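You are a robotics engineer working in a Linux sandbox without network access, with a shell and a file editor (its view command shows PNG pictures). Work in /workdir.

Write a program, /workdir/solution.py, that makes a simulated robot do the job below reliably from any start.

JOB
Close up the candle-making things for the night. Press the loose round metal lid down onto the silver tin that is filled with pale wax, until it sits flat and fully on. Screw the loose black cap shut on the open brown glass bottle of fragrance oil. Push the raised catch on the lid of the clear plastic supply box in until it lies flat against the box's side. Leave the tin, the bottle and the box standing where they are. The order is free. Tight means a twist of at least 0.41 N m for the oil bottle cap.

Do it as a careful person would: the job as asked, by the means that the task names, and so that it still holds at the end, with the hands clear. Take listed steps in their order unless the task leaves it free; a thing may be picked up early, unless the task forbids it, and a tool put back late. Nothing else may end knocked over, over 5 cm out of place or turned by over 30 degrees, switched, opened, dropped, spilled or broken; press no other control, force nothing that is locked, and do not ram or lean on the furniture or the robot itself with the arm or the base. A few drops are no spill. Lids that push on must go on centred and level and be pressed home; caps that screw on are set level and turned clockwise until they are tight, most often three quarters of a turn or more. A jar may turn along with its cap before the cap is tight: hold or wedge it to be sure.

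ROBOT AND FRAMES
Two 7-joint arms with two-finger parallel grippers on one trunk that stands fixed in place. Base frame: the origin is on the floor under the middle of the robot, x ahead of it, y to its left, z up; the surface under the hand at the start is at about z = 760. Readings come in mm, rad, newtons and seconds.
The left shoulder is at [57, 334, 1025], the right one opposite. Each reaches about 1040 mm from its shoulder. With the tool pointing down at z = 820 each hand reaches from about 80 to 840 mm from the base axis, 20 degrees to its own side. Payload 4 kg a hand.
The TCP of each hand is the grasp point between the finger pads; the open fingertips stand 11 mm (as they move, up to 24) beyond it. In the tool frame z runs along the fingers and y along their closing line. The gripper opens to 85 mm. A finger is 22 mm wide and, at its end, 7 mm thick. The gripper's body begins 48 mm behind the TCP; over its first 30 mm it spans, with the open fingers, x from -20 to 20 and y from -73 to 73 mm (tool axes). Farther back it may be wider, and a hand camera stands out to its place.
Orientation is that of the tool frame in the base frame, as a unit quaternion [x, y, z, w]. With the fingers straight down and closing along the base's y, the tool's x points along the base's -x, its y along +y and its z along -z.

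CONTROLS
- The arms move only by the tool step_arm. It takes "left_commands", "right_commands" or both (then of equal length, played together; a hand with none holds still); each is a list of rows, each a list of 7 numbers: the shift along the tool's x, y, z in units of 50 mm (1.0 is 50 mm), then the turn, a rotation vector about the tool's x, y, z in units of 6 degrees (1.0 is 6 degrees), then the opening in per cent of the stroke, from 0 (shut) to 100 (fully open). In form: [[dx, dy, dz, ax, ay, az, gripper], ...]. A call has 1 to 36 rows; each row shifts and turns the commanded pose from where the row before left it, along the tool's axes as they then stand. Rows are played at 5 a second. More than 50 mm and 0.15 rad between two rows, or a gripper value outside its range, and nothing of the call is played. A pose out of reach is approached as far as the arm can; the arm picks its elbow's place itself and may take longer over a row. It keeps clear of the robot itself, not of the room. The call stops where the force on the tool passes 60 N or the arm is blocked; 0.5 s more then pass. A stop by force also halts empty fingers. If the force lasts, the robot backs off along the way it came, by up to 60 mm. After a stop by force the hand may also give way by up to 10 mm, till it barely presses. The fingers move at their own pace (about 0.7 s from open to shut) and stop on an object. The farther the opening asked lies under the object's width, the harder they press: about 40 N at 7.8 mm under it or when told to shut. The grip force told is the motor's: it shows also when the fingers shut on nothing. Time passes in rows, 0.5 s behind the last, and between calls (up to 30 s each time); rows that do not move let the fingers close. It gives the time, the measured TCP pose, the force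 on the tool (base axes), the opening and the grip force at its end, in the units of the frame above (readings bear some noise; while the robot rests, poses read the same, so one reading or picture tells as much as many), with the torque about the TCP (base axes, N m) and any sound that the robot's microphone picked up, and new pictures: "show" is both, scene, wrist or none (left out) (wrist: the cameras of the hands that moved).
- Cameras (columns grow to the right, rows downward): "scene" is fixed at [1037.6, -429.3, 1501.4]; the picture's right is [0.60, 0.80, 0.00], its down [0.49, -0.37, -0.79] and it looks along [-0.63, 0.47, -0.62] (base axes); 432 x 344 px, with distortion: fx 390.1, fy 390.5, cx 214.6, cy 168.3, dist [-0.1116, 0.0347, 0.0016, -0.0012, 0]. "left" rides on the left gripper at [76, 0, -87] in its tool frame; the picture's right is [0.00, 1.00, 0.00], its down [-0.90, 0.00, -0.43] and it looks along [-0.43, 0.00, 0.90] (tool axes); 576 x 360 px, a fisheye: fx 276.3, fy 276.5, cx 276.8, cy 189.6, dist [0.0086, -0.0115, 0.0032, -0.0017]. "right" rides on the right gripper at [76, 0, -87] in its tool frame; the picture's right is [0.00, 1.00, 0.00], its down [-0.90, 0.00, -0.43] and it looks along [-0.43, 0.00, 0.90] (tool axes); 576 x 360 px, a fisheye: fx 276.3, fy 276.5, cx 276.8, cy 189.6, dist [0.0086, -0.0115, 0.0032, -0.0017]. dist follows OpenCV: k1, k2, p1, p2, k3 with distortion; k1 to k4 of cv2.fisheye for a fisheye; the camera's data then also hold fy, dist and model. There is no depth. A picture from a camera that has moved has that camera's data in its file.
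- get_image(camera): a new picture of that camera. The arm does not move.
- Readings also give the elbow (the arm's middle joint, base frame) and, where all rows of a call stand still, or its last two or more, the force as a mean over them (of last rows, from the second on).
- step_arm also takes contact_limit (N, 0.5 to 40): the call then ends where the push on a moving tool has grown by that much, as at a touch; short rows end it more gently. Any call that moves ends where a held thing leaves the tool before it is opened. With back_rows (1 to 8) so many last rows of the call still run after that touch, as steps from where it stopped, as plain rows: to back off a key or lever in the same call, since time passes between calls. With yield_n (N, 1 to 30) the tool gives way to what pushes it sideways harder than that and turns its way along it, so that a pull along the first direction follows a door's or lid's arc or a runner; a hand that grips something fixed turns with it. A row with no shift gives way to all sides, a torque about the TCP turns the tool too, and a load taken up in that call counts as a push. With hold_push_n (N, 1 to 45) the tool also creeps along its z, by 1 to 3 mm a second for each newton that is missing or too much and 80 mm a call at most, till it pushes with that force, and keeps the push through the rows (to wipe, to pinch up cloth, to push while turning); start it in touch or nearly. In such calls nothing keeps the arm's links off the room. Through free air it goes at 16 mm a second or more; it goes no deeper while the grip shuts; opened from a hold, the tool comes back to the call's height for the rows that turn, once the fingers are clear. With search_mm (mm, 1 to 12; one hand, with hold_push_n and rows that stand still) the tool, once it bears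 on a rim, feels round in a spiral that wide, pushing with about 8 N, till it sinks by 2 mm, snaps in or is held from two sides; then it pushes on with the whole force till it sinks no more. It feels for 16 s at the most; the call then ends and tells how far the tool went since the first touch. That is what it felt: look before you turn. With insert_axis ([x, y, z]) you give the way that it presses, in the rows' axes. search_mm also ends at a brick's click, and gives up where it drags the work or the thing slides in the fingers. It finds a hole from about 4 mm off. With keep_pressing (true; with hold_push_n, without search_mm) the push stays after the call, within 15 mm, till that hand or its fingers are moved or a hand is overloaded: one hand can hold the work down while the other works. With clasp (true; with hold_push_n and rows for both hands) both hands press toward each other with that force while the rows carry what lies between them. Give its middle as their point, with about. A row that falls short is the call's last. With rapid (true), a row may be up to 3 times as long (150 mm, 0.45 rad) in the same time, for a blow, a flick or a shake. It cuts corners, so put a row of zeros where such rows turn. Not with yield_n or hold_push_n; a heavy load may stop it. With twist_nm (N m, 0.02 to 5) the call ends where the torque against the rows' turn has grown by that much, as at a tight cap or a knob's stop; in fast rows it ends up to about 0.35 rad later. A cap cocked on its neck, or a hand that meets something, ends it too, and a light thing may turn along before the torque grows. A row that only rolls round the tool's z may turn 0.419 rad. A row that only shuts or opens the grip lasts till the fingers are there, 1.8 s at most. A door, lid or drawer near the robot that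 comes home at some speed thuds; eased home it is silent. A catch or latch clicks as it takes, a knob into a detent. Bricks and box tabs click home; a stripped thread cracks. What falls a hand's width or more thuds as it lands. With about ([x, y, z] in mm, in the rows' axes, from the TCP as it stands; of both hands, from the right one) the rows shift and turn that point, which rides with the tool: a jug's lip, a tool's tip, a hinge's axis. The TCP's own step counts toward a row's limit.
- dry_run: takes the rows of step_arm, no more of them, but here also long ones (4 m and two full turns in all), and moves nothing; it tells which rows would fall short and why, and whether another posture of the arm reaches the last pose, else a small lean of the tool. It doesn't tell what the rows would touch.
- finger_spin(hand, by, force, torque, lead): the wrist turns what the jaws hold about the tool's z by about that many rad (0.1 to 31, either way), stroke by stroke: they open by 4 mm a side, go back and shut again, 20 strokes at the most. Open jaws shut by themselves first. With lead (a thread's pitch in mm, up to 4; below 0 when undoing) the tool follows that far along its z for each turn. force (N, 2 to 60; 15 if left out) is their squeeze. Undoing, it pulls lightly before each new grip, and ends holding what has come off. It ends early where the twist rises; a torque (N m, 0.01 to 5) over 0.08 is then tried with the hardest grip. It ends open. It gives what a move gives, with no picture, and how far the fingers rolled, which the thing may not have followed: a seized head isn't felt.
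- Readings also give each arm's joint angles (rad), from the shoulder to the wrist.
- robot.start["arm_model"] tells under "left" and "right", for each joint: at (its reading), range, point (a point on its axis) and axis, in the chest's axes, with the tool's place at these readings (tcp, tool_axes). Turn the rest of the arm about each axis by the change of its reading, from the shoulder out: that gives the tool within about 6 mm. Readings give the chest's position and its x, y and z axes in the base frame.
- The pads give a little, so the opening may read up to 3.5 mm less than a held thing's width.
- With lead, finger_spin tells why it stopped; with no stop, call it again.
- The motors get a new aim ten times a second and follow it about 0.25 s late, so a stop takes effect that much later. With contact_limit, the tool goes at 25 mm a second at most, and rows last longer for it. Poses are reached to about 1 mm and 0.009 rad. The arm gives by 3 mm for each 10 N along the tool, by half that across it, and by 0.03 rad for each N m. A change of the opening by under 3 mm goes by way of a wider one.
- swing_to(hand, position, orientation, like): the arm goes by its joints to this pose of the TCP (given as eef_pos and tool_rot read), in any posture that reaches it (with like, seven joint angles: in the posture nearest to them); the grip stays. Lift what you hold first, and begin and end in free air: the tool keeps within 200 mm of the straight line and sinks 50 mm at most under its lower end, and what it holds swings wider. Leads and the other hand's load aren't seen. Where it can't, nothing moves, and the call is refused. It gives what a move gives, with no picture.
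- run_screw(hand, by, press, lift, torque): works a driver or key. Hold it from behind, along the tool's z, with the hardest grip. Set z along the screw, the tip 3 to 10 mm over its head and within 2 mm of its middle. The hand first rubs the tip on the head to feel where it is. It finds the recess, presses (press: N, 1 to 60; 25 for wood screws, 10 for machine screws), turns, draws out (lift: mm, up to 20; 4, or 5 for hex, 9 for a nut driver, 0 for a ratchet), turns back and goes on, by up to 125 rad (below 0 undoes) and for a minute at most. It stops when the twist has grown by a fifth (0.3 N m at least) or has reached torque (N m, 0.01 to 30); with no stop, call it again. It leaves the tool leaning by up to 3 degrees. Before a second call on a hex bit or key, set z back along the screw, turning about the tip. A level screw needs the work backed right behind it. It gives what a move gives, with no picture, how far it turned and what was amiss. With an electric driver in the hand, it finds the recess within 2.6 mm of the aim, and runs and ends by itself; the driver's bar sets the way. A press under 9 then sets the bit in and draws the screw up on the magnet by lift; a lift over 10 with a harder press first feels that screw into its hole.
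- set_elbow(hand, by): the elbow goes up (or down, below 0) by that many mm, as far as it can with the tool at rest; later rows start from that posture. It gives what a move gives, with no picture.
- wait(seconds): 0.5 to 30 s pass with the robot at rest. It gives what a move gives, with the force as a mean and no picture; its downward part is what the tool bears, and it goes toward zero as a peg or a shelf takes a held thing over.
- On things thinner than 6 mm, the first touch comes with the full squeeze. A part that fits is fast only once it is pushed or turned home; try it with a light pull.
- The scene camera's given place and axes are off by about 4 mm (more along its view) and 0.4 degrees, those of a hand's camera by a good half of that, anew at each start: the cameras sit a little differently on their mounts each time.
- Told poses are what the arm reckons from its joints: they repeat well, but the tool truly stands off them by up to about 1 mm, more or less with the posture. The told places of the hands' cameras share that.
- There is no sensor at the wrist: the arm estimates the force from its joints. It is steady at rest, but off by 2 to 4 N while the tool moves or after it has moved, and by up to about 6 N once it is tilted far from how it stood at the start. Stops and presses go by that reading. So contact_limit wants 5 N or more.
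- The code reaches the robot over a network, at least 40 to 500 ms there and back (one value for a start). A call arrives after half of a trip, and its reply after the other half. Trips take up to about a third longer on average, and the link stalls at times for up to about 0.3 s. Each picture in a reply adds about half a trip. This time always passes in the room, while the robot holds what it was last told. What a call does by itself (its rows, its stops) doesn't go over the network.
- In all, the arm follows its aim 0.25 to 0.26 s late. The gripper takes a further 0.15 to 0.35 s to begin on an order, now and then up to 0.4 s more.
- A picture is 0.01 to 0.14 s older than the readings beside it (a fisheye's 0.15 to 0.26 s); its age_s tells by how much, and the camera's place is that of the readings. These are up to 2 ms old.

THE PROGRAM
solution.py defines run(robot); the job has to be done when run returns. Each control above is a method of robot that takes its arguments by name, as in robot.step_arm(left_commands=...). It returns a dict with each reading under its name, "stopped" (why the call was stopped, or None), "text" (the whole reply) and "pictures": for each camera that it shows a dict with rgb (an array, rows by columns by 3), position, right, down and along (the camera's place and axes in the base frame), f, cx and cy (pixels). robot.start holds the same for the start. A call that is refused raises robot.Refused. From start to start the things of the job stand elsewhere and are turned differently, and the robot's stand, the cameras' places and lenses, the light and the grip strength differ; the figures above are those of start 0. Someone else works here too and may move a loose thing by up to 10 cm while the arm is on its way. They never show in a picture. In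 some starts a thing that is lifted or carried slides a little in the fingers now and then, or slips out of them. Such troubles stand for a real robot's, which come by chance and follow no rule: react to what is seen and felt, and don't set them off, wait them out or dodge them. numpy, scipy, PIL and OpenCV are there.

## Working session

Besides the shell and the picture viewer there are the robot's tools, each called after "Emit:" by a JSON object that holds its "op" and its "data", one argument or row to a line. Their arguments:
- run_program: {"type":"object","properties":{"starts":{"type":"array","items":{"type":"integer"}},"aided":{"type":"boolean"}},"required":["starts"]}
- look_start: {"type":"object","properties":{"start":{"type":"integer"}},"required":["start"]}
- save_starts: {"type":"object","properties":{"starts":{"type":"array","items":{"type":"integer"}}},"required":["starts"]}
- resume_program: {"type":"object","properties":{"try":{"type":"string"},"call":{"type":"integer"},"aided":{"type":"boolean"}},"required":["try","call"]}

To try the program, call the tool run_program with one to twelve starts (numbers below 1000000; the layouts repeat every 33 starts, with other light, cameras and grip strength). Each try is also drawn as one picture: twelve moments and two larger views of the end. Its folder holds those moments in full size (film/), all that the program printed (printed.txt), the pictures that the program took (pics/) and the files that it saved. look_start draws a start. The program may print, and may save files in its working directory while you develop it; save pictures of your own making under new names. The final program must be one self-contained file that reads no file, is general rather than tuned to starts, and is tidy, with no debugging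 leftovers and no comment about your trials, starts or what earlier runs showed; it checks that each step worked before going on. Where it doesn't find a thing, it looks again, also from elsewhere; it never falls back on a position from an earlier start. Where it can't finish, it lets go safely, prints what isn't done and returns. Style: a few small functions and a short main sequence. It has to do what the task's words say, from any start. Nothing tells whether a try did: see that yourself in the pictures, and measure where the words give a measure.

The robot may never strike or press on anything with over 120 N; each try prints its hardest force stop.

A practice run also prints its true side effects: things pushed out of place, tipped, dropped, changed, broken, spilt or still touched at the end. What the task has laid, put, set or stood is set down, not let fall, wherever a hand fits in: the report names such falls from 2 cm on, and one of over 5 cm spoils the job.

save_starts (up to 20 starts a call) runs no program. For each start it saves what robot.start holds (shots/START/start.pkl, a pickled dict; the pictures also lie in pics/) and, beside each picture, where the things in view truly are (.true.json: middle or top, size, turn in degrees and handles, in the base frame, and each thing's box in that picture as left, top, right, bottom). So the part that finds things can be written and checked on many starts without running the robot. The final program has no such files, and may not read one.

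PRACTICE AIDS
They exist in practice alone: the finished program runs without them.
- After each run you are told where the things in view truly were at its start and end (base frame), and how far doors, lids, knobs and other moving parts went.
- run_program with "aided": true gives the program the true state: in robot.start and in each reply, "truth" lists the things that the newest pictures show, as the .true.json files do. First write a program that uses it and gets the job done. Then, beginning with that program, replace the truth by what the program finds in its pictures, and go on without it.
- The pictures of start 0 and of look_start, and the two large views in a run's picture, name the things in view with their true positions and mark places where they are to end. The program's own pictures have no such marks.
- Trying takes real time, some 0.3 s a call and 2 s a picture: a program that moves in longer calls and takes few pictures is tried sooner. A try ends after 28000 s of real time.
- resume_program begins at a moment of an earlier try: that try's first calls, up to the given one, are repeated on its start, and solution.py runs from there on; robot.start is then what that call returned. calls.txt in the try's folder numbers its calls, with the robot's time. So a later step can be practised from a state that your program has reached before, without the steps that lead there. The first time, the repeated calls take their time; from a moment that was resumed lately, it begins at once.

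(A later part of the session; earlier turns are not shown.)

```bash
cd /workdir; ls; ls dev; wc -l dev/*.py; cat dev/build.sh
```

```text
__pycache__
dev
dev_bak1
dev_bak2
dev_bak3
dev_bak4
dev_bak5
pics
runs
shots
solution.py
start0
a_head.py
b_motion.py
build.sh
c_truth.py
c_vision.py
cal.pkl
d_tasks.py
data.py
e1.py
e10.py
e2.py
e3.py
e4.py
e5.py
e6.py
e7.py
e8.py
e9.py
fl.sh
geo.py
h1.py
k1.py
lib.py
ll.sh
mont.py
mont2.py
p2.py
p3.py
pk.py
plan_test.py
scene0.png
scene1.png
scene2.png
sets.py
show.py
sm.sh
t.py
t2.py
t3.py
tw.py
v.png
v1.py
v2.png
v2.py
v3.py
vt.py
wr.png
x1.py
x10.py
x11.py
x12.py
x13.py
x14.py
x2.py
x3.py
x4.py
x5.py
x6.py
x7.py
x8.py
x9.py
x_common.py
z_debug.py
    61 dev/a_head.py
   260 dev/b_motion.py
    30 dev/c_truth.py
   267 dev/c_vision.py
   552 dev/d_tasks.py
    18 dev/data.py
    21 dev/e1.py
     9 dev/e10.py
    33 dev/e2.py
    28 dev/e3.py
    29 dev/e4.py
    21 dev/e5.py
    17 dev/e6.py
    15 dev/e7.py
    29 dev/e8.py
    14 dev/e9.py
     6 dev/geo.py
    25 dev/h1.py
     9 dev/k1.py
    76 dev/lib.py
    22 dev/mont.py
    10 dev/mont2.py
    16 dev/p2.py
    14 dev/p3.py
    21 dev/pk.py
    23 dev/plan_test.py
     9 dev/sets.py
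    15 dev/show.py
     6 dev/t.py
    15 dev/t2.py
    25 dev/t3.py
    17 dev/tw.py
    33 dev/v1.py
    44 dev/v2.py
    35 dev/v3.py
     4 dev/vt.py
     8 dev/x1.py
    14 dev/x10.py
    23 dev/x11.py
    16 dev/x12.py
     8 dev/x13.py
    26 dev/x14.py
    24 dev/x2.py
    14 dev/x3.py
    17 dev/x4.py
    17 dev/x5.py
    26 dev/x6.py
    19 dev/x7.py
    15 dev/x8.py
    14 dev/x9.py
     9 dev/x_common.py
    59 dev/z_debug.py
  2138 total
#!/bin/bash
# usage: build.sh truth | debug | final
cd /workdir/dev
case $1 in
 truth) cat a_head.py b_motion.py c_truth.py d_tasks.py z_debug.py > ../solution.py;;
 debug) cat a_head.py b_motion.py c_vision.py d_tasks.py z_debug.py > ../solution.py;;
 final) cat a_head.py b_motion.py c_vision.py d_tasks.py | grep -v '#D$' > ../solution.py;;
esac
python3 -m py_compile ../solution.py && wc -l ../solution.py
```

```bash
cd /workdir; cat dev/a_head.py dev/b_motion.py
```

```text
"""Close up the candle-making things: lid on the tin, cap on the bottle, catch in."""
from collections import namedtuple
from functools import lru_cache
from itertools import product

import cv2
import numpy as np
from scipy import ndimage, signal, spatial
from scipy.spatial.transform import Rotation

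# Lengths are in mm, angles in degrees, forces in N and twists in N m.
# A thing's place is (x, y, heading); that of the box is at the hinge of its catch.
# Rings are the (radius, height) of the circles that can form a round thing's outline.
Round = namedtuple("Round", "name radius height rings")
LID = Round("tin lid", 35.5, 12.0, ((34.0, 1.0), (33.5, 9.0)))
TIN = Round("tin", 32.0, 44.0, ((32.0, 1.0), (32.0, 44.0)))
CAP = Round("bottle cap", 15.0, 12.0, ((14.5, 0.5), (14.3, 11.5)))
BOTTLE = Round("oil bottle", 20.0, 80.0, ((19.6, 1.0), (19.6, 52.0), (12.0, 80.0)))
# How a lid can rest at the tin: its middle's distance from the tin's and its height, and its tilt.
SEATED, LEANING = (0, 41, 0), (34, 32, 55)
ASKEW = [(5, 48, 17), (13, 47, 21)]
BOX = namedtuple("Box", "name length depth height")("supply box", 200.0, 130.0, 75.0)
HINGE_HEIGHT = 52.0

# Edges as (start, end, normal toward the paler side), mirrored in y. Those of the box are
# measured from the hinge, x into the box; those of the open fingers' pads in the tool frame.
BOX_EDGES = [((-3, 20, 0), (-3, 34, 0), (1, 0, 0)), ((-2, 35, 0), (1, 35, 0), (0, -1, 0)),
             ((1.5, 38, 0), (1.5, 80, 0), (1, 0, 0)), ((5, 0, 0), (5, 80, 0), (-1, 0, 0)),
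             ((-16, 18.5, 0), (-5, 18.5, 0), (0, -1, 0)), ((-17.5, 0, 0), (-17.5, 17, 0), (1, 0, 0))]
PAD_EDGES = [((-10.4, 42.5, -24), (-10.4, 42.5, 7), (-1, 0, 0)),
             ((11.6, 42.5, -24), (11.6, 42.5, 7), (1, 0, 0)),
             ((-7, 42.5, 10.5), (8, 42.5, 10.5), (0, 0, 1.5)),
             ((11.6, 43.5, -27), (11.6, 49.5, -27), (0, 0, 1))]

CELL = 1.5                   # of the map on which things are looked for
MAP = np.moveaxis(np.mgrid[430:1000:CELL, -480:560:CELL, 0:1][..., 0], 0, -1)
BOX_HEADINGS = np.arange(-40.0, 41.0, 5.0)
LEAST_EVIDENCE = {TIN: 0.4, BOX: 0.35, BOTTLE: 0.5, LID: 0.45, CAP: 0.66}
LEAST_FIT = {TIN: 0.27, BOX: 0.6, BOTTLE: 0.5, LID: 0.31, CAP: 0.5}

TABLE = 760.0
SAFE = TABLE + 100.0         # fingertips and what they carry travel at this height
UP = np.array([0.0, 0.0, 1.0])
OPEN = 85.0
MOST_SLIDE = 7.0             # a cover that has slid farther down in the fingers is gripped anew
SQUEEZE = {LID: 0.0, CAP: 26.0}    # the opening asked for to carry it: hard, and gently
FLIP = {LID: 112, CAP: 90}   # how far the hand tips a cover that is to be turned over
FLIP_LEAN = 60
CAMERA = np.array([76.0, 0.0, -87.0])    # this and the next two are in the tool frame
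WRIST = np.array([0.0, 0.0, -309.5])
HAND_BLOCKS = [np.s_[-57:-36:10, -18:19:9, -114:-77:9], np.s_[37:98:10, -18:19:9, -110:-77:8],
               np.s_[37:77:13, -46:47:11.5, -158:-135:11]]
PARKED = (480.0, 320.0)
LOOKOUTS = [[(510.0, 60.0), (640.0, 140.0), PARKED],
            [(430.0, 140.0), (590.0, 30.0), (620.0, 320.0), PARKED]]
UPRIGHT_POSTURE = [0.1, 0.6, -0.4, 1.3, 0.4, 0.8, -0.4]
LEVEL_POSTURE = [0.0, 1.2, -0.5, 1.8, 0.3, -1.2, 0.3]


class Trouble(Exception):
    """A step did not work out; it may be tried again."""
# ---------------------------------------------------------------- geometry

def level(heading):
    angle = np.radians(heading)
    return np.stack([np.cos(angle), np.sin(angle), 0.0 * angle], axis=-1)


def at(xy, z):
    return np.array([xy[0], xy[1], z], float)


def attitude(heading, lean):
    """Fingers down but leaning toward the heading, closing level, the camera on top."""
    return Rotation.from_euler("ZYX", [heading, -lean, 180.0], degrees=True)


def between(start, end, step, angle):
    """Poses from one to another, at most a step and an angle apart."""
    shift, turn = end[0] - start[0], (start[1].inv() * end[1]).as_rotvec(degrees=True)
    count = 1 + int(max(np.linalg.norm(shift) / step, np.linalg.norm(turn) / angle))
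    return [(start[0] + part * shift, start[1] * Rotation.from_rotvec(part * turn, degrees=True))
            for part in np.arange(1, count + 1) / count]


def finger_length(opening):
    """How far the fingertips stand beyond the TCP."""
    return np.interp(opening, [0, 30, 50, 70, 85], [23.5, 23.2, 20.8, 16.0, 10.5])


def tip_pose(point, rot, corner):
    """The pose that puts the front (+1) or lower (-1) corner of the shut fingers on a point."""
    return point - rot.apply([11.0 * corner, 0.0, finger_length(0)]), rot


def grasp_pose(foot, width, heading, lean):
    """The pose that grips a low disc, the fingers' lower corners just over its foot."""
    rot = attitude(heading, lean)
    ahead, above = np.clip(lean / 5.5, 4.0, 6.5), 1.5 + 11.0 * np.sin(np.radians(lean))
    return foot + ahead * level(heading) + above * UP - rot.apply([0, 0, finger_length(width)]), rot


@lru_cache(None)
def hand_shape(opening):
    """Points on the outside of the fingers, the hand, its cameras and the wrist."""
    tip, half, knuckles = finger_length(opening), opening / 2, 63.0 + 0.12 * opening
    z, half_x, half_y = np.transpose([
        (-350, 45, 45), (-145, 38, 38), (-98, 38, 42), (-78, 22, knuckles), (-48, 20, knuckles),
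        (tip - 40, 14, min(73, half + 33)), (tip - 12, 11, half + 8), (tip, 11, half + 7)])
    ring = level(np.arange(0.0, 360.0, 10.0))
    ring = np.sign(ring) * np.abs(ring) ** 0.6
    sections = [ring * [np.interp(height, z, half_x), np.interp(height, z, half_y), 0] + height * UP
                for height in np.arange(tip, -350, -8)]
    return np.vstack(sections + [np.mgrid[block].reshape(3, -1).T for block in HAND_BLOCKS])


def hand_points(pose, opening):
    return pose[0] + pose[1].apply(hand_shape(opening))


def solid_points(thing, place):
    """Points that fill a thing that stands on the table."""
    if thing == BOX:
        deep, wide, z = np.mgrid[-18:BOX.depth:8, -BOX.length / 2:BOX.length / 2 + 1:8,
                                 BOX.height:0:-8].reshape(3, -1, 1)
        keep = ((deep >= -4) | (np.abs(wide) < 22))[:, 0]
        points = deep * level(place[2]) + wide * level(place[2] + 90) + z * UP
        return at(place, TABLE) + points[keep]
    r = thing.radius + 3.0
    points = np.mgrid[-r:r:5, -r:r:5, thing.height + 5:0:-8].reshape(3, -1).T
    return at(place, TABLE) + points[np.hypot(*points.T[:2]) <= r]


def obstacles(places, but=(), also=()):
    clouds = [solid_points(thing, place) for thing, place in places.items() if thing not in but]
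    return spatial.cKDTree(np.vstack([np.zeros((1, 3)), *clouds, *also]))


def crowding(pose, opening, around):
    """0 for a hand that is well clear of what is around it, and without bound where it touches."""
    gap = around.query(hand_points(pose, opening), distance_upper_bound=30)[0].min()
    return max(0, 22 - gap) ** 2 / 10 if gap > 4 else np.inf


def pose_cost(arm, pose, opening, around):
    """Small for a pose well within reach, clear of things and facing away from the shoulder."""
    pos, rot = pose
    reach = np.linalg.norm(pos + rot.apply(WRIST) - arm.shoulder)
    if not 330 < reach < 712:
        return np.inf
    askew = rot.apply([0, 1, 0]) @ level(arm.bearing(pos))
    return crowding(pose, opening, around) + max(0, reach - 670) / 10 + 4 * askew ** 2


def best_heading(arm, xy, poses_for, opening, around):
    """The cost and the heading at which the arm takes the poses most easily."""
    costs = [(max(pose_cost(arm, pose, opening, around) for pose in poses_for(heading)), heading)
             for heading in arm.bearing(xy) + np.arange(-80, 81, 8)]
    return min(costs)


def cheapest(options, thing):
    """Of the tuples (cost, ...), what follows the lowest cost."""
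    cost, *choice = min(options, key=lambda option: option[0])
    if cost == np.inf:
        raise Trouble(f"no clear way to reach the {thing.name}")
    return choice


# ---------------------------------------------------------------- arms

class Arm:
    """One arm. Every move starts from the measured pose."""

    def __init__(self, robot, side):
        self.robot, self.side, self.reply = robot, side, robot.start
        self.outward = 1 if side == "left" else -1
        self.shoulder = np.array([57.0, 334.0 * self.outward, 1025.0])
        self.asked_opening = OPEN
        self.lies_level = False
        self.taken_from = None      # the pose at which it picked up what it carries
        self.camera_errors = []
        self.partner = None

    def read(self, name):
        return np.array(self.reply[f"{self.side}_{name}"], float)

    @property
    def pos(self):
        return self.read("eef_pos")

    @property
    def rot(self):
        return Rotation.from_quat(self.read("tool_rot"))

    @property
    def holds(self):
        """Whether something keeps the fingers from shutting as far as they were asked to."""
        return self.read("opening") > self.asked_opening + 2

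    def bearing(self, xy):
        return np.degrees(np.arctan2(xy[1] - self.shoulder[1], xy[0] - self.shoulder[0]))

    def rows(self, poses):
        rows, pos, rot = [], self.pos, self.rot
        for next_pos, next_rot in poses:
            shift = rot.inv().apply(next_pos - pos) / 50
            turn = (rot.inv() * next_rot).as_rotvec(degrees=True) / 6
            rows.append([*shift.tolist(), *turn.tolist(), 100 * self.asked_opening / OPEN])
            pos, rot = next_pos, next_rot
        return {f"{self.side}_commands": rows}

    def follow(self, poses, **options):
        """Play one row for each pose; tell whether the call was stopped."""
        for first in range(0, len(poses), 36):
            self.reply = self.robot.step_arm(**self.rows(poses[first:first + 36]), **options)
            if self.reply["stopped"]:
                return True
        return False

    def reaches(self, poses):
        return "fall short" not in self.robot.dry_run(**self.rows(poses))["text"]

    def line(self, pos, rot, step):
        return between((self.pos, self.rot), (pos, rot), step, 7.0)

    def move(self, pos, rot=None, step=30.0, within=2.0):
        """Go through free air to a pose, and correct what is left over."""
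        rot = self.rot if rot is None else rot
        for _ in range(4):
            poses = self.line(pos, rot, step)
            if self.follow(poses + poses[-1:]):
                raise Trouble(f"the {self.side} hand was stopped: {self.reply['stopped']}")
            miss = np.linalg.norm(self.pos - pos)
            askew = np.degrees((self.rot.inv() * rot).magnitude())
            if miss < within and askew < 1:
                return
        if miss > 3 or askew > 2:
            raise Trouble(f"the {self.side} hand fell {miss:.0f} mm short")

    def shift(self, vector, step=10.0):
        """Shift the commanded pose; against something, the arm's give turns this into a push."""
        self.follow(self.line(self.pos + vector, self.rot, step))

    def feel(self, vector, force, step=4.0):
        """Shift until the push has grown by the force; tell whether it did."""
        return self.follow(self.line(self.pos + vector, self.rot, step), contact_limit=force)

    def glide(self, poses, force):
        """Pass slowly through the poses, unless the push grows by the force."""
        legs = zip([(self.pos, self.rot), *poses], poses)
        path = [pose for start, end in legs for pose in between(start, end, 2.0, 2.0)]
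        self.follow(path + path[-1:], contact_limit=force)

    def grip(self, opening):
        if opening != self.asked_opening:
            self.asked_opening = opening
            self.follow([(self.pos, self.rot)] * 2)
        return float(self.read("opening"))

    def rise(self):
        """Go straight up until the fingertips are over everything."""
        lowest = hand_points((self.pos, self.rot), self.asked_opening)[:, 2].min()
        if lowest < SAFE - 3:
            self.move(self.pos + (SAFE - lowest) * UP, step=20.0, within=5.0)

    def go_over(self, pose, height=SAFE):
        """Travel over everything to a pose, or to straight above it if it lies lower."""
        self.rise()
        lowest = hand_points(pose, self.asked_opening)[:, 2].min()
        self.move(pose[0] + max(0.0, height - lowest) * UP, pose[1])

    def swing(self, pose, posture):
        self.reply = self.robot.swing_to(hand=self.side, position=pose[0].tolist(),
                                         orientation=pose[1].as_quat().tolist(), like=posture)
        self.lies_level = posture is LEVEL_POSTURE

    def lookout(self, x, y):
        return np.array([x, y * self.outward, 1030.0]), attitude(0, 32)

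    def let_go(self):
        """Open the fingers a little, draw clear and open them fully."""
        if self.read("opening") > 10:
            self.grip(min(OPEN, max(self.asked_opening, self.read("opening") + 20)))
        self.taken_from = None
        if self.lies_level:
            self.move(self.pos - self.rot.apply([0, 0, 40.0]), step=10.0, within=5.0)
        self.rise()
        self.grip(OPEN)

    def lay_down(self):
        """Put what is carried back where it was picked up."""
        if self.taken_from and self.holds:
            self.go_over(self.taken_from)
            self.feel(self.taken_from[0] - self.pos, 7.0)
            self.let_go()

    def park(self):
        """Let go and draw back high up to the arm's own side."""
        pose = self.lookout(*PARKED)
        if np.linalg.norm(self.pos - pose[0]) < 6 and self.asked_opening == OPEN:
            return
        self.let_go()
        self.move(at(self.pos, max(self.pos[2], 1000.0 if self.lies_level else 950.0)), within=5.0)
        if not self.lies_level:
            self.move(*pose, step=45.0, within=5.0)
        self.swing(pose, UPRIGHT_POSTURE)

    def look(self):
        """A picture from the hand, with the camera's place put right by the sight of the fingers."""
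        picture = dict(self.robot.get_image(camera=self.side)["pictures"][self.side])
        if self.asked_opening == OPEN:
            self.camera_errors.append(camera_error(picture, self.pos, self.rot))
        error = self.rot.apply(np.median(self.camera_errors, axis=0))
        return {**picture, "position": picture["position"] + error}

    def look_down(self, place, heading, lean, short=0.0):
        """A picture from travelling height, straight above a place or so far short of it."""
        rot = attitude(heading, lean)
        self.go_over((at(place, TABLE) - short * level(heading) - rot.apply(CAMERA), rot))
        return self.look()
```

```bash
cd /workdir; cat dev/c_vision.py
```

```text
# ---------------------------------------------------------------- outlines in a picture

def pixels(picture, points):
    """The columns and rows at which a fisheye picture shows a table of points."""
    axes = np.array([picture["right"], picture["down"], picture["along"]])
    x, y, z = np.moveaxis((points - picture["position"]) @ axes.T, -1, 0)
    off_axis = np.hypot(x, y) + 1e-9
    angle = np.arctan2(off_axis, z)
    scale = angle * np.polyval([*picture["dist"][::-1], 1.0], angle ** 2) / off_axis
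    return np.float32([picture["cx"] + picture["f"] * scale * x,
                       picture["cy"] + picture["fy"] * scale * y])


def brightness(picture, points):
    grey = np.log(picture["rgb"].mean(axis=-1, dtype=np.float32) + 10)
    return cv2.remap(grey, *pixels(picture, points), cv2.INTER_CUBIC, borderMode=cv2.BORDER_REPLICATE)


def usual_brightness(picture):
    grey = np.log(picture["rgb"].mean(axis=-1) + 10)
    return np.median(grey[grey > 4.3])


def straight_edges(edges):
    """Points along edges (start, end, normal) and their mirror images in y, and their normals."""
    points, normals = [], []
    for start, end, normal in edges:
        along = np.linspace(start, end, 1 + int(np.linalg.norm(np.subtract(end, start))))
        for mirror in ([1, 1, 1], [1, -1, 1]):
            points.append(along * mirror)
            normals.append(np.tile(np.multiply(normal, mirror), (len(along), 1)))
    return np.vstack(points), np.vstack(normals)


def turned(vectors, headings):
    """The vectors turned about the vertical, once for each heading."""
    forward, left = level(headings)[..., None, :], level(headings + 90.0)[..., None, :]
    return vectors[:, :1] * forward + vectors[:, 1:2] * left + vectors[:, 2:] * UP


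def silhouette(picture, thing, foot, headings):
    """Points, from its foot, on a round thing's outline in a picture, and their outward normals."""
    normals, (radii, heights) = level(headings), np.array(thing.rings).T
    offset = foot - picture["position"]
    widest = ((radii + (normals @ offset)[:, None]) / (-offset[2] - heights)).argmax(axis=1)
    return radii[widest, None] * normals + heights[widest, None] * UP, normals


def step_fit(picture, points, normals, contrast=0.5):
    """From -1 to 1, how clearly the picture grows paler along the normals."""
    step = brightness(picture, points + 0.8 * normals) - brightness(picture, points - 0.8 * normals)
    return np.tanh(step / contrast).mean(axis=-1)


def metal_fit(picture, points, normals):
    """How clearly smooth metal, paler or darker, meets the woven cloth along an outline."""
    inner, outer = (brightness(picture, points + gap * normals) for gap in (-0.8, 0.8))
    inner_grain, outer_grain = (np.minimum(np.abs(side[:, 2:] - side[:, :-2]), 0.15)
                                for side in (inner, outer))
    step = np.minimum(np.abs(ndimage.uniform_filter1d(outer - inner, 15)), 0.25)
    return 4 * (outer_grain - inner_grain).mean(axis=-1) + 2 * step.mean(axis=-1)


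def search(score, guess, span):
    """The three numbers, within a span of the guess, that score best, and their score."""
    for step in (1.0, 0.35, 0.12):
        axes = [step * np.arange(-round(half / step), round(half / step) + 1) for half in span]
        tries = guess + np.stack(np.meshgrid(*axes), axis=-1).reshape(-1, 3)
        scores = score(tries)
        guess, span = tries[scores.argmax()], np.minimum(span, step)
    return guess, scores.max()


def camera_error(picture, pos, rot):
    """How far a hand's camera sits off its told place, by the pads of the open fingers."""
    points, normals = (rot.apply(part) for part in straight_edges(PAD_EDGES))
    return search(lambda errors: step_fit(picture, pos + points - rot.apply(errors)[:, None], normals),
                  np.zeros(3), (6, 6, 7))[0]


def fit_round(picture, thing, foot, span, headings=np.arange(360.0)):
    """Where, within a span of the guess, a round thing's foot is; None if it is not there."""
    points, normals = silhouette(picture, thing, foot, headings)

    def score(feet):
        if thing in (CAP, BOTTLE):
            return step_fit(picture, feet[:, None] + points, normals)
        nearer = feet[:, 2] - foot[2]    # rings of glare inside the outline look like a farther one
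        return metal_fit(picture, feet[:, None] + points, normals) + 0.012 * nearer

    found, fit = search(score, foot, span)
    SEEN(thing, foot, found, fit, span, len(headings))  #D
    luck = (360 / len(headings)) ** 0.3    # a part of an outline fits more easily by chance
    return found if fit > luck * LEAST_FIT[thing] else None


def fit_resting_lid(picture, place, rest):
    """How well the outline fits the tin with the lid resting so; the lid's middle and downhill heading."""
    (off, height, tilt), normals, options = rest, level(np.arange(360.0)), []
    foot = at(place, TABLE)
    lid = np.vstack([radius * normals + (z - LID.height / 2) * UP for radius, z in LID.rings])
    for heading in np.arange(0.0, 360.0 if tilt else 1.0, 10.0):
        middle = off * level(heading) + height * UP
        solid = np.vstack([TIN.radius * normals + TIN.height * UP,
                           middle + Rotation.from_euler("ZY", [heading, tilt], degrees=True).apply(lid)])
        sight = foot + solid - picture["position"]
        points = solid[(sight / -sight[:, 2:] @ normals.T).argmax(axis=0)]
        found, fit = search(lambda feet: metal_fit(picture, feet[:, None] + points, normals), foot, (14, 14, 0))
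        options.append((fit, found + middle, heading))
    return max(options, key=lambda option: option[0])


def fit_box(picture, place):
    """The exact place of the box, from close above its catch."""
    points, normals = straight_edges(BOX_EDGES)

    def score(places):
        hinges = places * [1, 1, 0] + (TABLE + HINGE_HEIGHT) * UP
        return step_fit(picture, hinges[:, None] + turned(points, places[:, 2]),
                        turned(normals, places[:, 2]), contrast=0.12)

    found, fit = search(score, place, (10, 16, 5))
    SEEN(BOX, place, found, fit)  #D
    if fit < LEAST_FIT[BOX]:
        raise Trouble("the box is not where it seemed to be")
    return found


def catch_stands_out(picture, place):
    """Whether the pale tab shows in front of the hinge, against the cloth on either side of it."""
    patch = np.mgrid[-11:-7:0.5, -4:4:0.5, 0:1].reshape(3, -1).T
    patches = np.array([turned(patch + [0, y, 0], place[2]) for y in (-26, -11, 11, 26)])
    shades = brightness(picture, at(place, TABLE + HINGE_HEIGHT) + patches).mean(axis=1)
    dlog('   tab', round(shades[1:3].mean() - shades[::3].mean(), 2))  #D
    return shades[1:3].mean() - shades[::3].mean() > 0.2


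def held_foot(picture, cover, expected, heading):
    """Where the foot of the cover between the fingers is: it may have slid down in them."""
    arcs = heading + np.r_[-70:71, 110:251]
    foot = fit_round(picture, cover, expected - 3 * UP, (6, 5, 8), arcs)
    if foot is None:
        raise Trouble(f"the {cover.name} does not sit in the fingers as it should")
    if cover == CAP and foot[2] > expected[2] - 3:    # it looks too small to tell a lesser slide
        sight = foot - picture["position"]
        foot += sight * (expected[2] - foot[2]) / sight[2]
    return foot


def cap_on_edge(picture, place):
    """The place of the cap, facing along its axis, if from above it shows as a dark bar; else None."""
    patch = np.moveaxis(np.mgrid[-28:28:0.5, -28:28:0.5, 0:1][..., 0], 0, -1)
    points = at(place, TABLE + CAP.radius) + patch
    dark = brightness(picture, points) < usual_brightness(picture) - 0.7
    bar = points[ndimage.binary_opening(dark, iterations=3)][:, :2]
    if len(bar) < 500:
        return None
    spreads, axes = np.linalg.eigh(np.cov(bar.T))
    width, length = np.sqrt(12 * spreads)
    dlog('   bar', round(width, 1), round(length, 1), bar.mean(axis=0).round(), np.degrees(np.arctan2(axes[1, 0], axes[0, 0])).round())  #D
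    if not 1.4 * width < length < 2.6 * CAP.radius:
        return None
    return at(bar.mean(axis=0), np.degrees(np.arctan2(axes[1, 0], axes[0, 0])))


def bottle_ahead(picture, place, heading):
    """Whether the dark cap and neck show at their place, seen from the side."""
    columns = [np.linspace((-8, y, 62), (-8, y, 82), 20) for y in (-7, 7)]
    points = at(place, TABLE) + np.array([turned(column, heading) for column in columns])
    dlog('   ahead', (np.percentile(brightness(picture, points), 75, axis=1) - usual_brightness(picture)).round(2))  #D
    return np.percentile(brightness(picture, points), 75, axis=1).max() < usual_brightness(picture) - 0.4


# ---------------------------------------------------------------- finding things on the table

def plan_view(picture, height):
    """The picture as a map of the level at that height: 0 for the cloth, and its slopes."""
    view = brightness(picture, MAP + (TABLE + height) * UP)
    slopes = [ndimage.gaussian_filter(view, 0.8, order=order) for order in ((1, 0), (0, 1))]
    slope = slopes[0] + 1j * slopes[1]
    return view - usual_brightness(picture), slope / np.hypot(np.abs(slope), 0.03)


def mean_over(field, points, weights=1.0):
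    """For each cell of a map, the weighted mean of the field at these offsets from it."""
    cells = np.round(points[:, :2] / CELL).astype(int)
    half = np.abs(cells).max()
    kernel = np.zeros((2 * half + 1, 2 * half + 1), np.complex64)
    np.add.at(kernel, tuple((half - cells).T), weights)
    return signal.fftconvolve(field, kernel, "same").real / len(points)


def circles(radii):
    return np.vstack([radius * level(np.arange(0.0, 360.0, 3.0)) for radius in radii])


def roundness(slope, radii):
    """A map of how well the edges, light or dark, run round circles of these radii."""
    points = circles(radii)
    return mean_over(slope ** 2, points, np.exp(-2j * np.arctan2(points[:, 1], points[:, 0])))


def dark_spots(picture, height, radius):
    dark = np.clip((-plan_view(picture, height)[0] - 0.4) / 0.5, 0, 1)
    return (mean_over(dark, circles(radius * np.arange(0.3, 0.85, 0.1)))
            - mean_over(dark, circles(radius * np.arange(1.3, 1.75, 0.1))))


def evidence(picture, thing):
    """Maps of how much each spot looks like the thing; for the box, one for each heading."""
    if thing == CAP:
        return [dark_spots(picture, CAP.height - 3, CAP.radius)]
    if thing == BOTTLE:
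        return [dark_spots(picture, BOTTLE.height - 20, BOTTLE.radius)]
    if thing == LID:
        return [roundness(plan_view(picture, LID.height)[1], (31.0, 34.0))]
    if thing == TIN:
        view, slope = plan_view(picture, TIN.height)
        paleness = np.clip(mean_over(view, circles(range(6, 22, 3))), -0.6, 0.2)
        return [roundness(slope, (31.5,)) * (1 + 1.5 * paleness)]
    slope = plan_view(picture, HINGE_HEIGHT)[1]
    points, normals = (turned(part, BOX_HEADINGS) for part in straight_edges(BOX_EDGES))
    return [mean_over(slope, p, n[:, 0] - 1j * n[:, 1]) for p, n in zip(points, normals)]


def in_view(picture, height):
    """A map of what lies well inside the picture and is not behind the fingers."""
    columns, rows = pixels(picture, MAP + (TABLE + height) * UP)
    aside, down = np.abs(columns - picture["cx"]), rows - picture["cy"]
    return (rows > 10) & (np.hypot(aside, down) < 260) & (down < np.where(aside < 75, 130, 25))


def consensus(pictures, thing):
    """The evidence of all the pictures that show each spot; few pictures count for less."""
    seen = np.array([[in_view(picture, thing.height)] for picture in pictures])
    maps = ndimage.maximum_filter([evidence(picture, thing) for picture in pictures], (1, 1, 3, 3))
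    return (maps * seen).sum(axis=0) / np.maximum(seen.sum(axis=0), 2.5)


def locate(pictures):
    """The places of the things that can be made out, each outside of those found before it."""
    places = {}
    for thing, least in LEAST_EVIDENCE.items():
        gaps = obstacles(places).query(MAP + (TABLE + 6) * UP, distance_upper_bound=11)[0]
        scores = consensus(pictures, thing) * (gaps > 10)
        turn, row, column = np.unravel_index(scores.argmax(), scores.shape)
        FOUND(thing, MAP[row, column], scores)  #D
        if scores.max() > least:
            places[thing] = at(MAP[row, column], BOX_HEADINGS[turn] if thing == BOX else 0.0)
    return places


def survey(first, *wanted):
    """Look over the table with both hands, and from further places if something is missing."""
    pictures = []
    for spots in LOOKOUTS:
        for arm in (first, first.partner):
            for spot in spots:
                arm.move(*arm.lookout(*spot), step=45.0, within=5.0)
                TAG[0] = 'survey'  #D
                pictures.append(arm.look())
        places = locate(pictures)
        if {TIN, BOTTLE, BOX, *wanted} <= set(places):
            break
    return places
```

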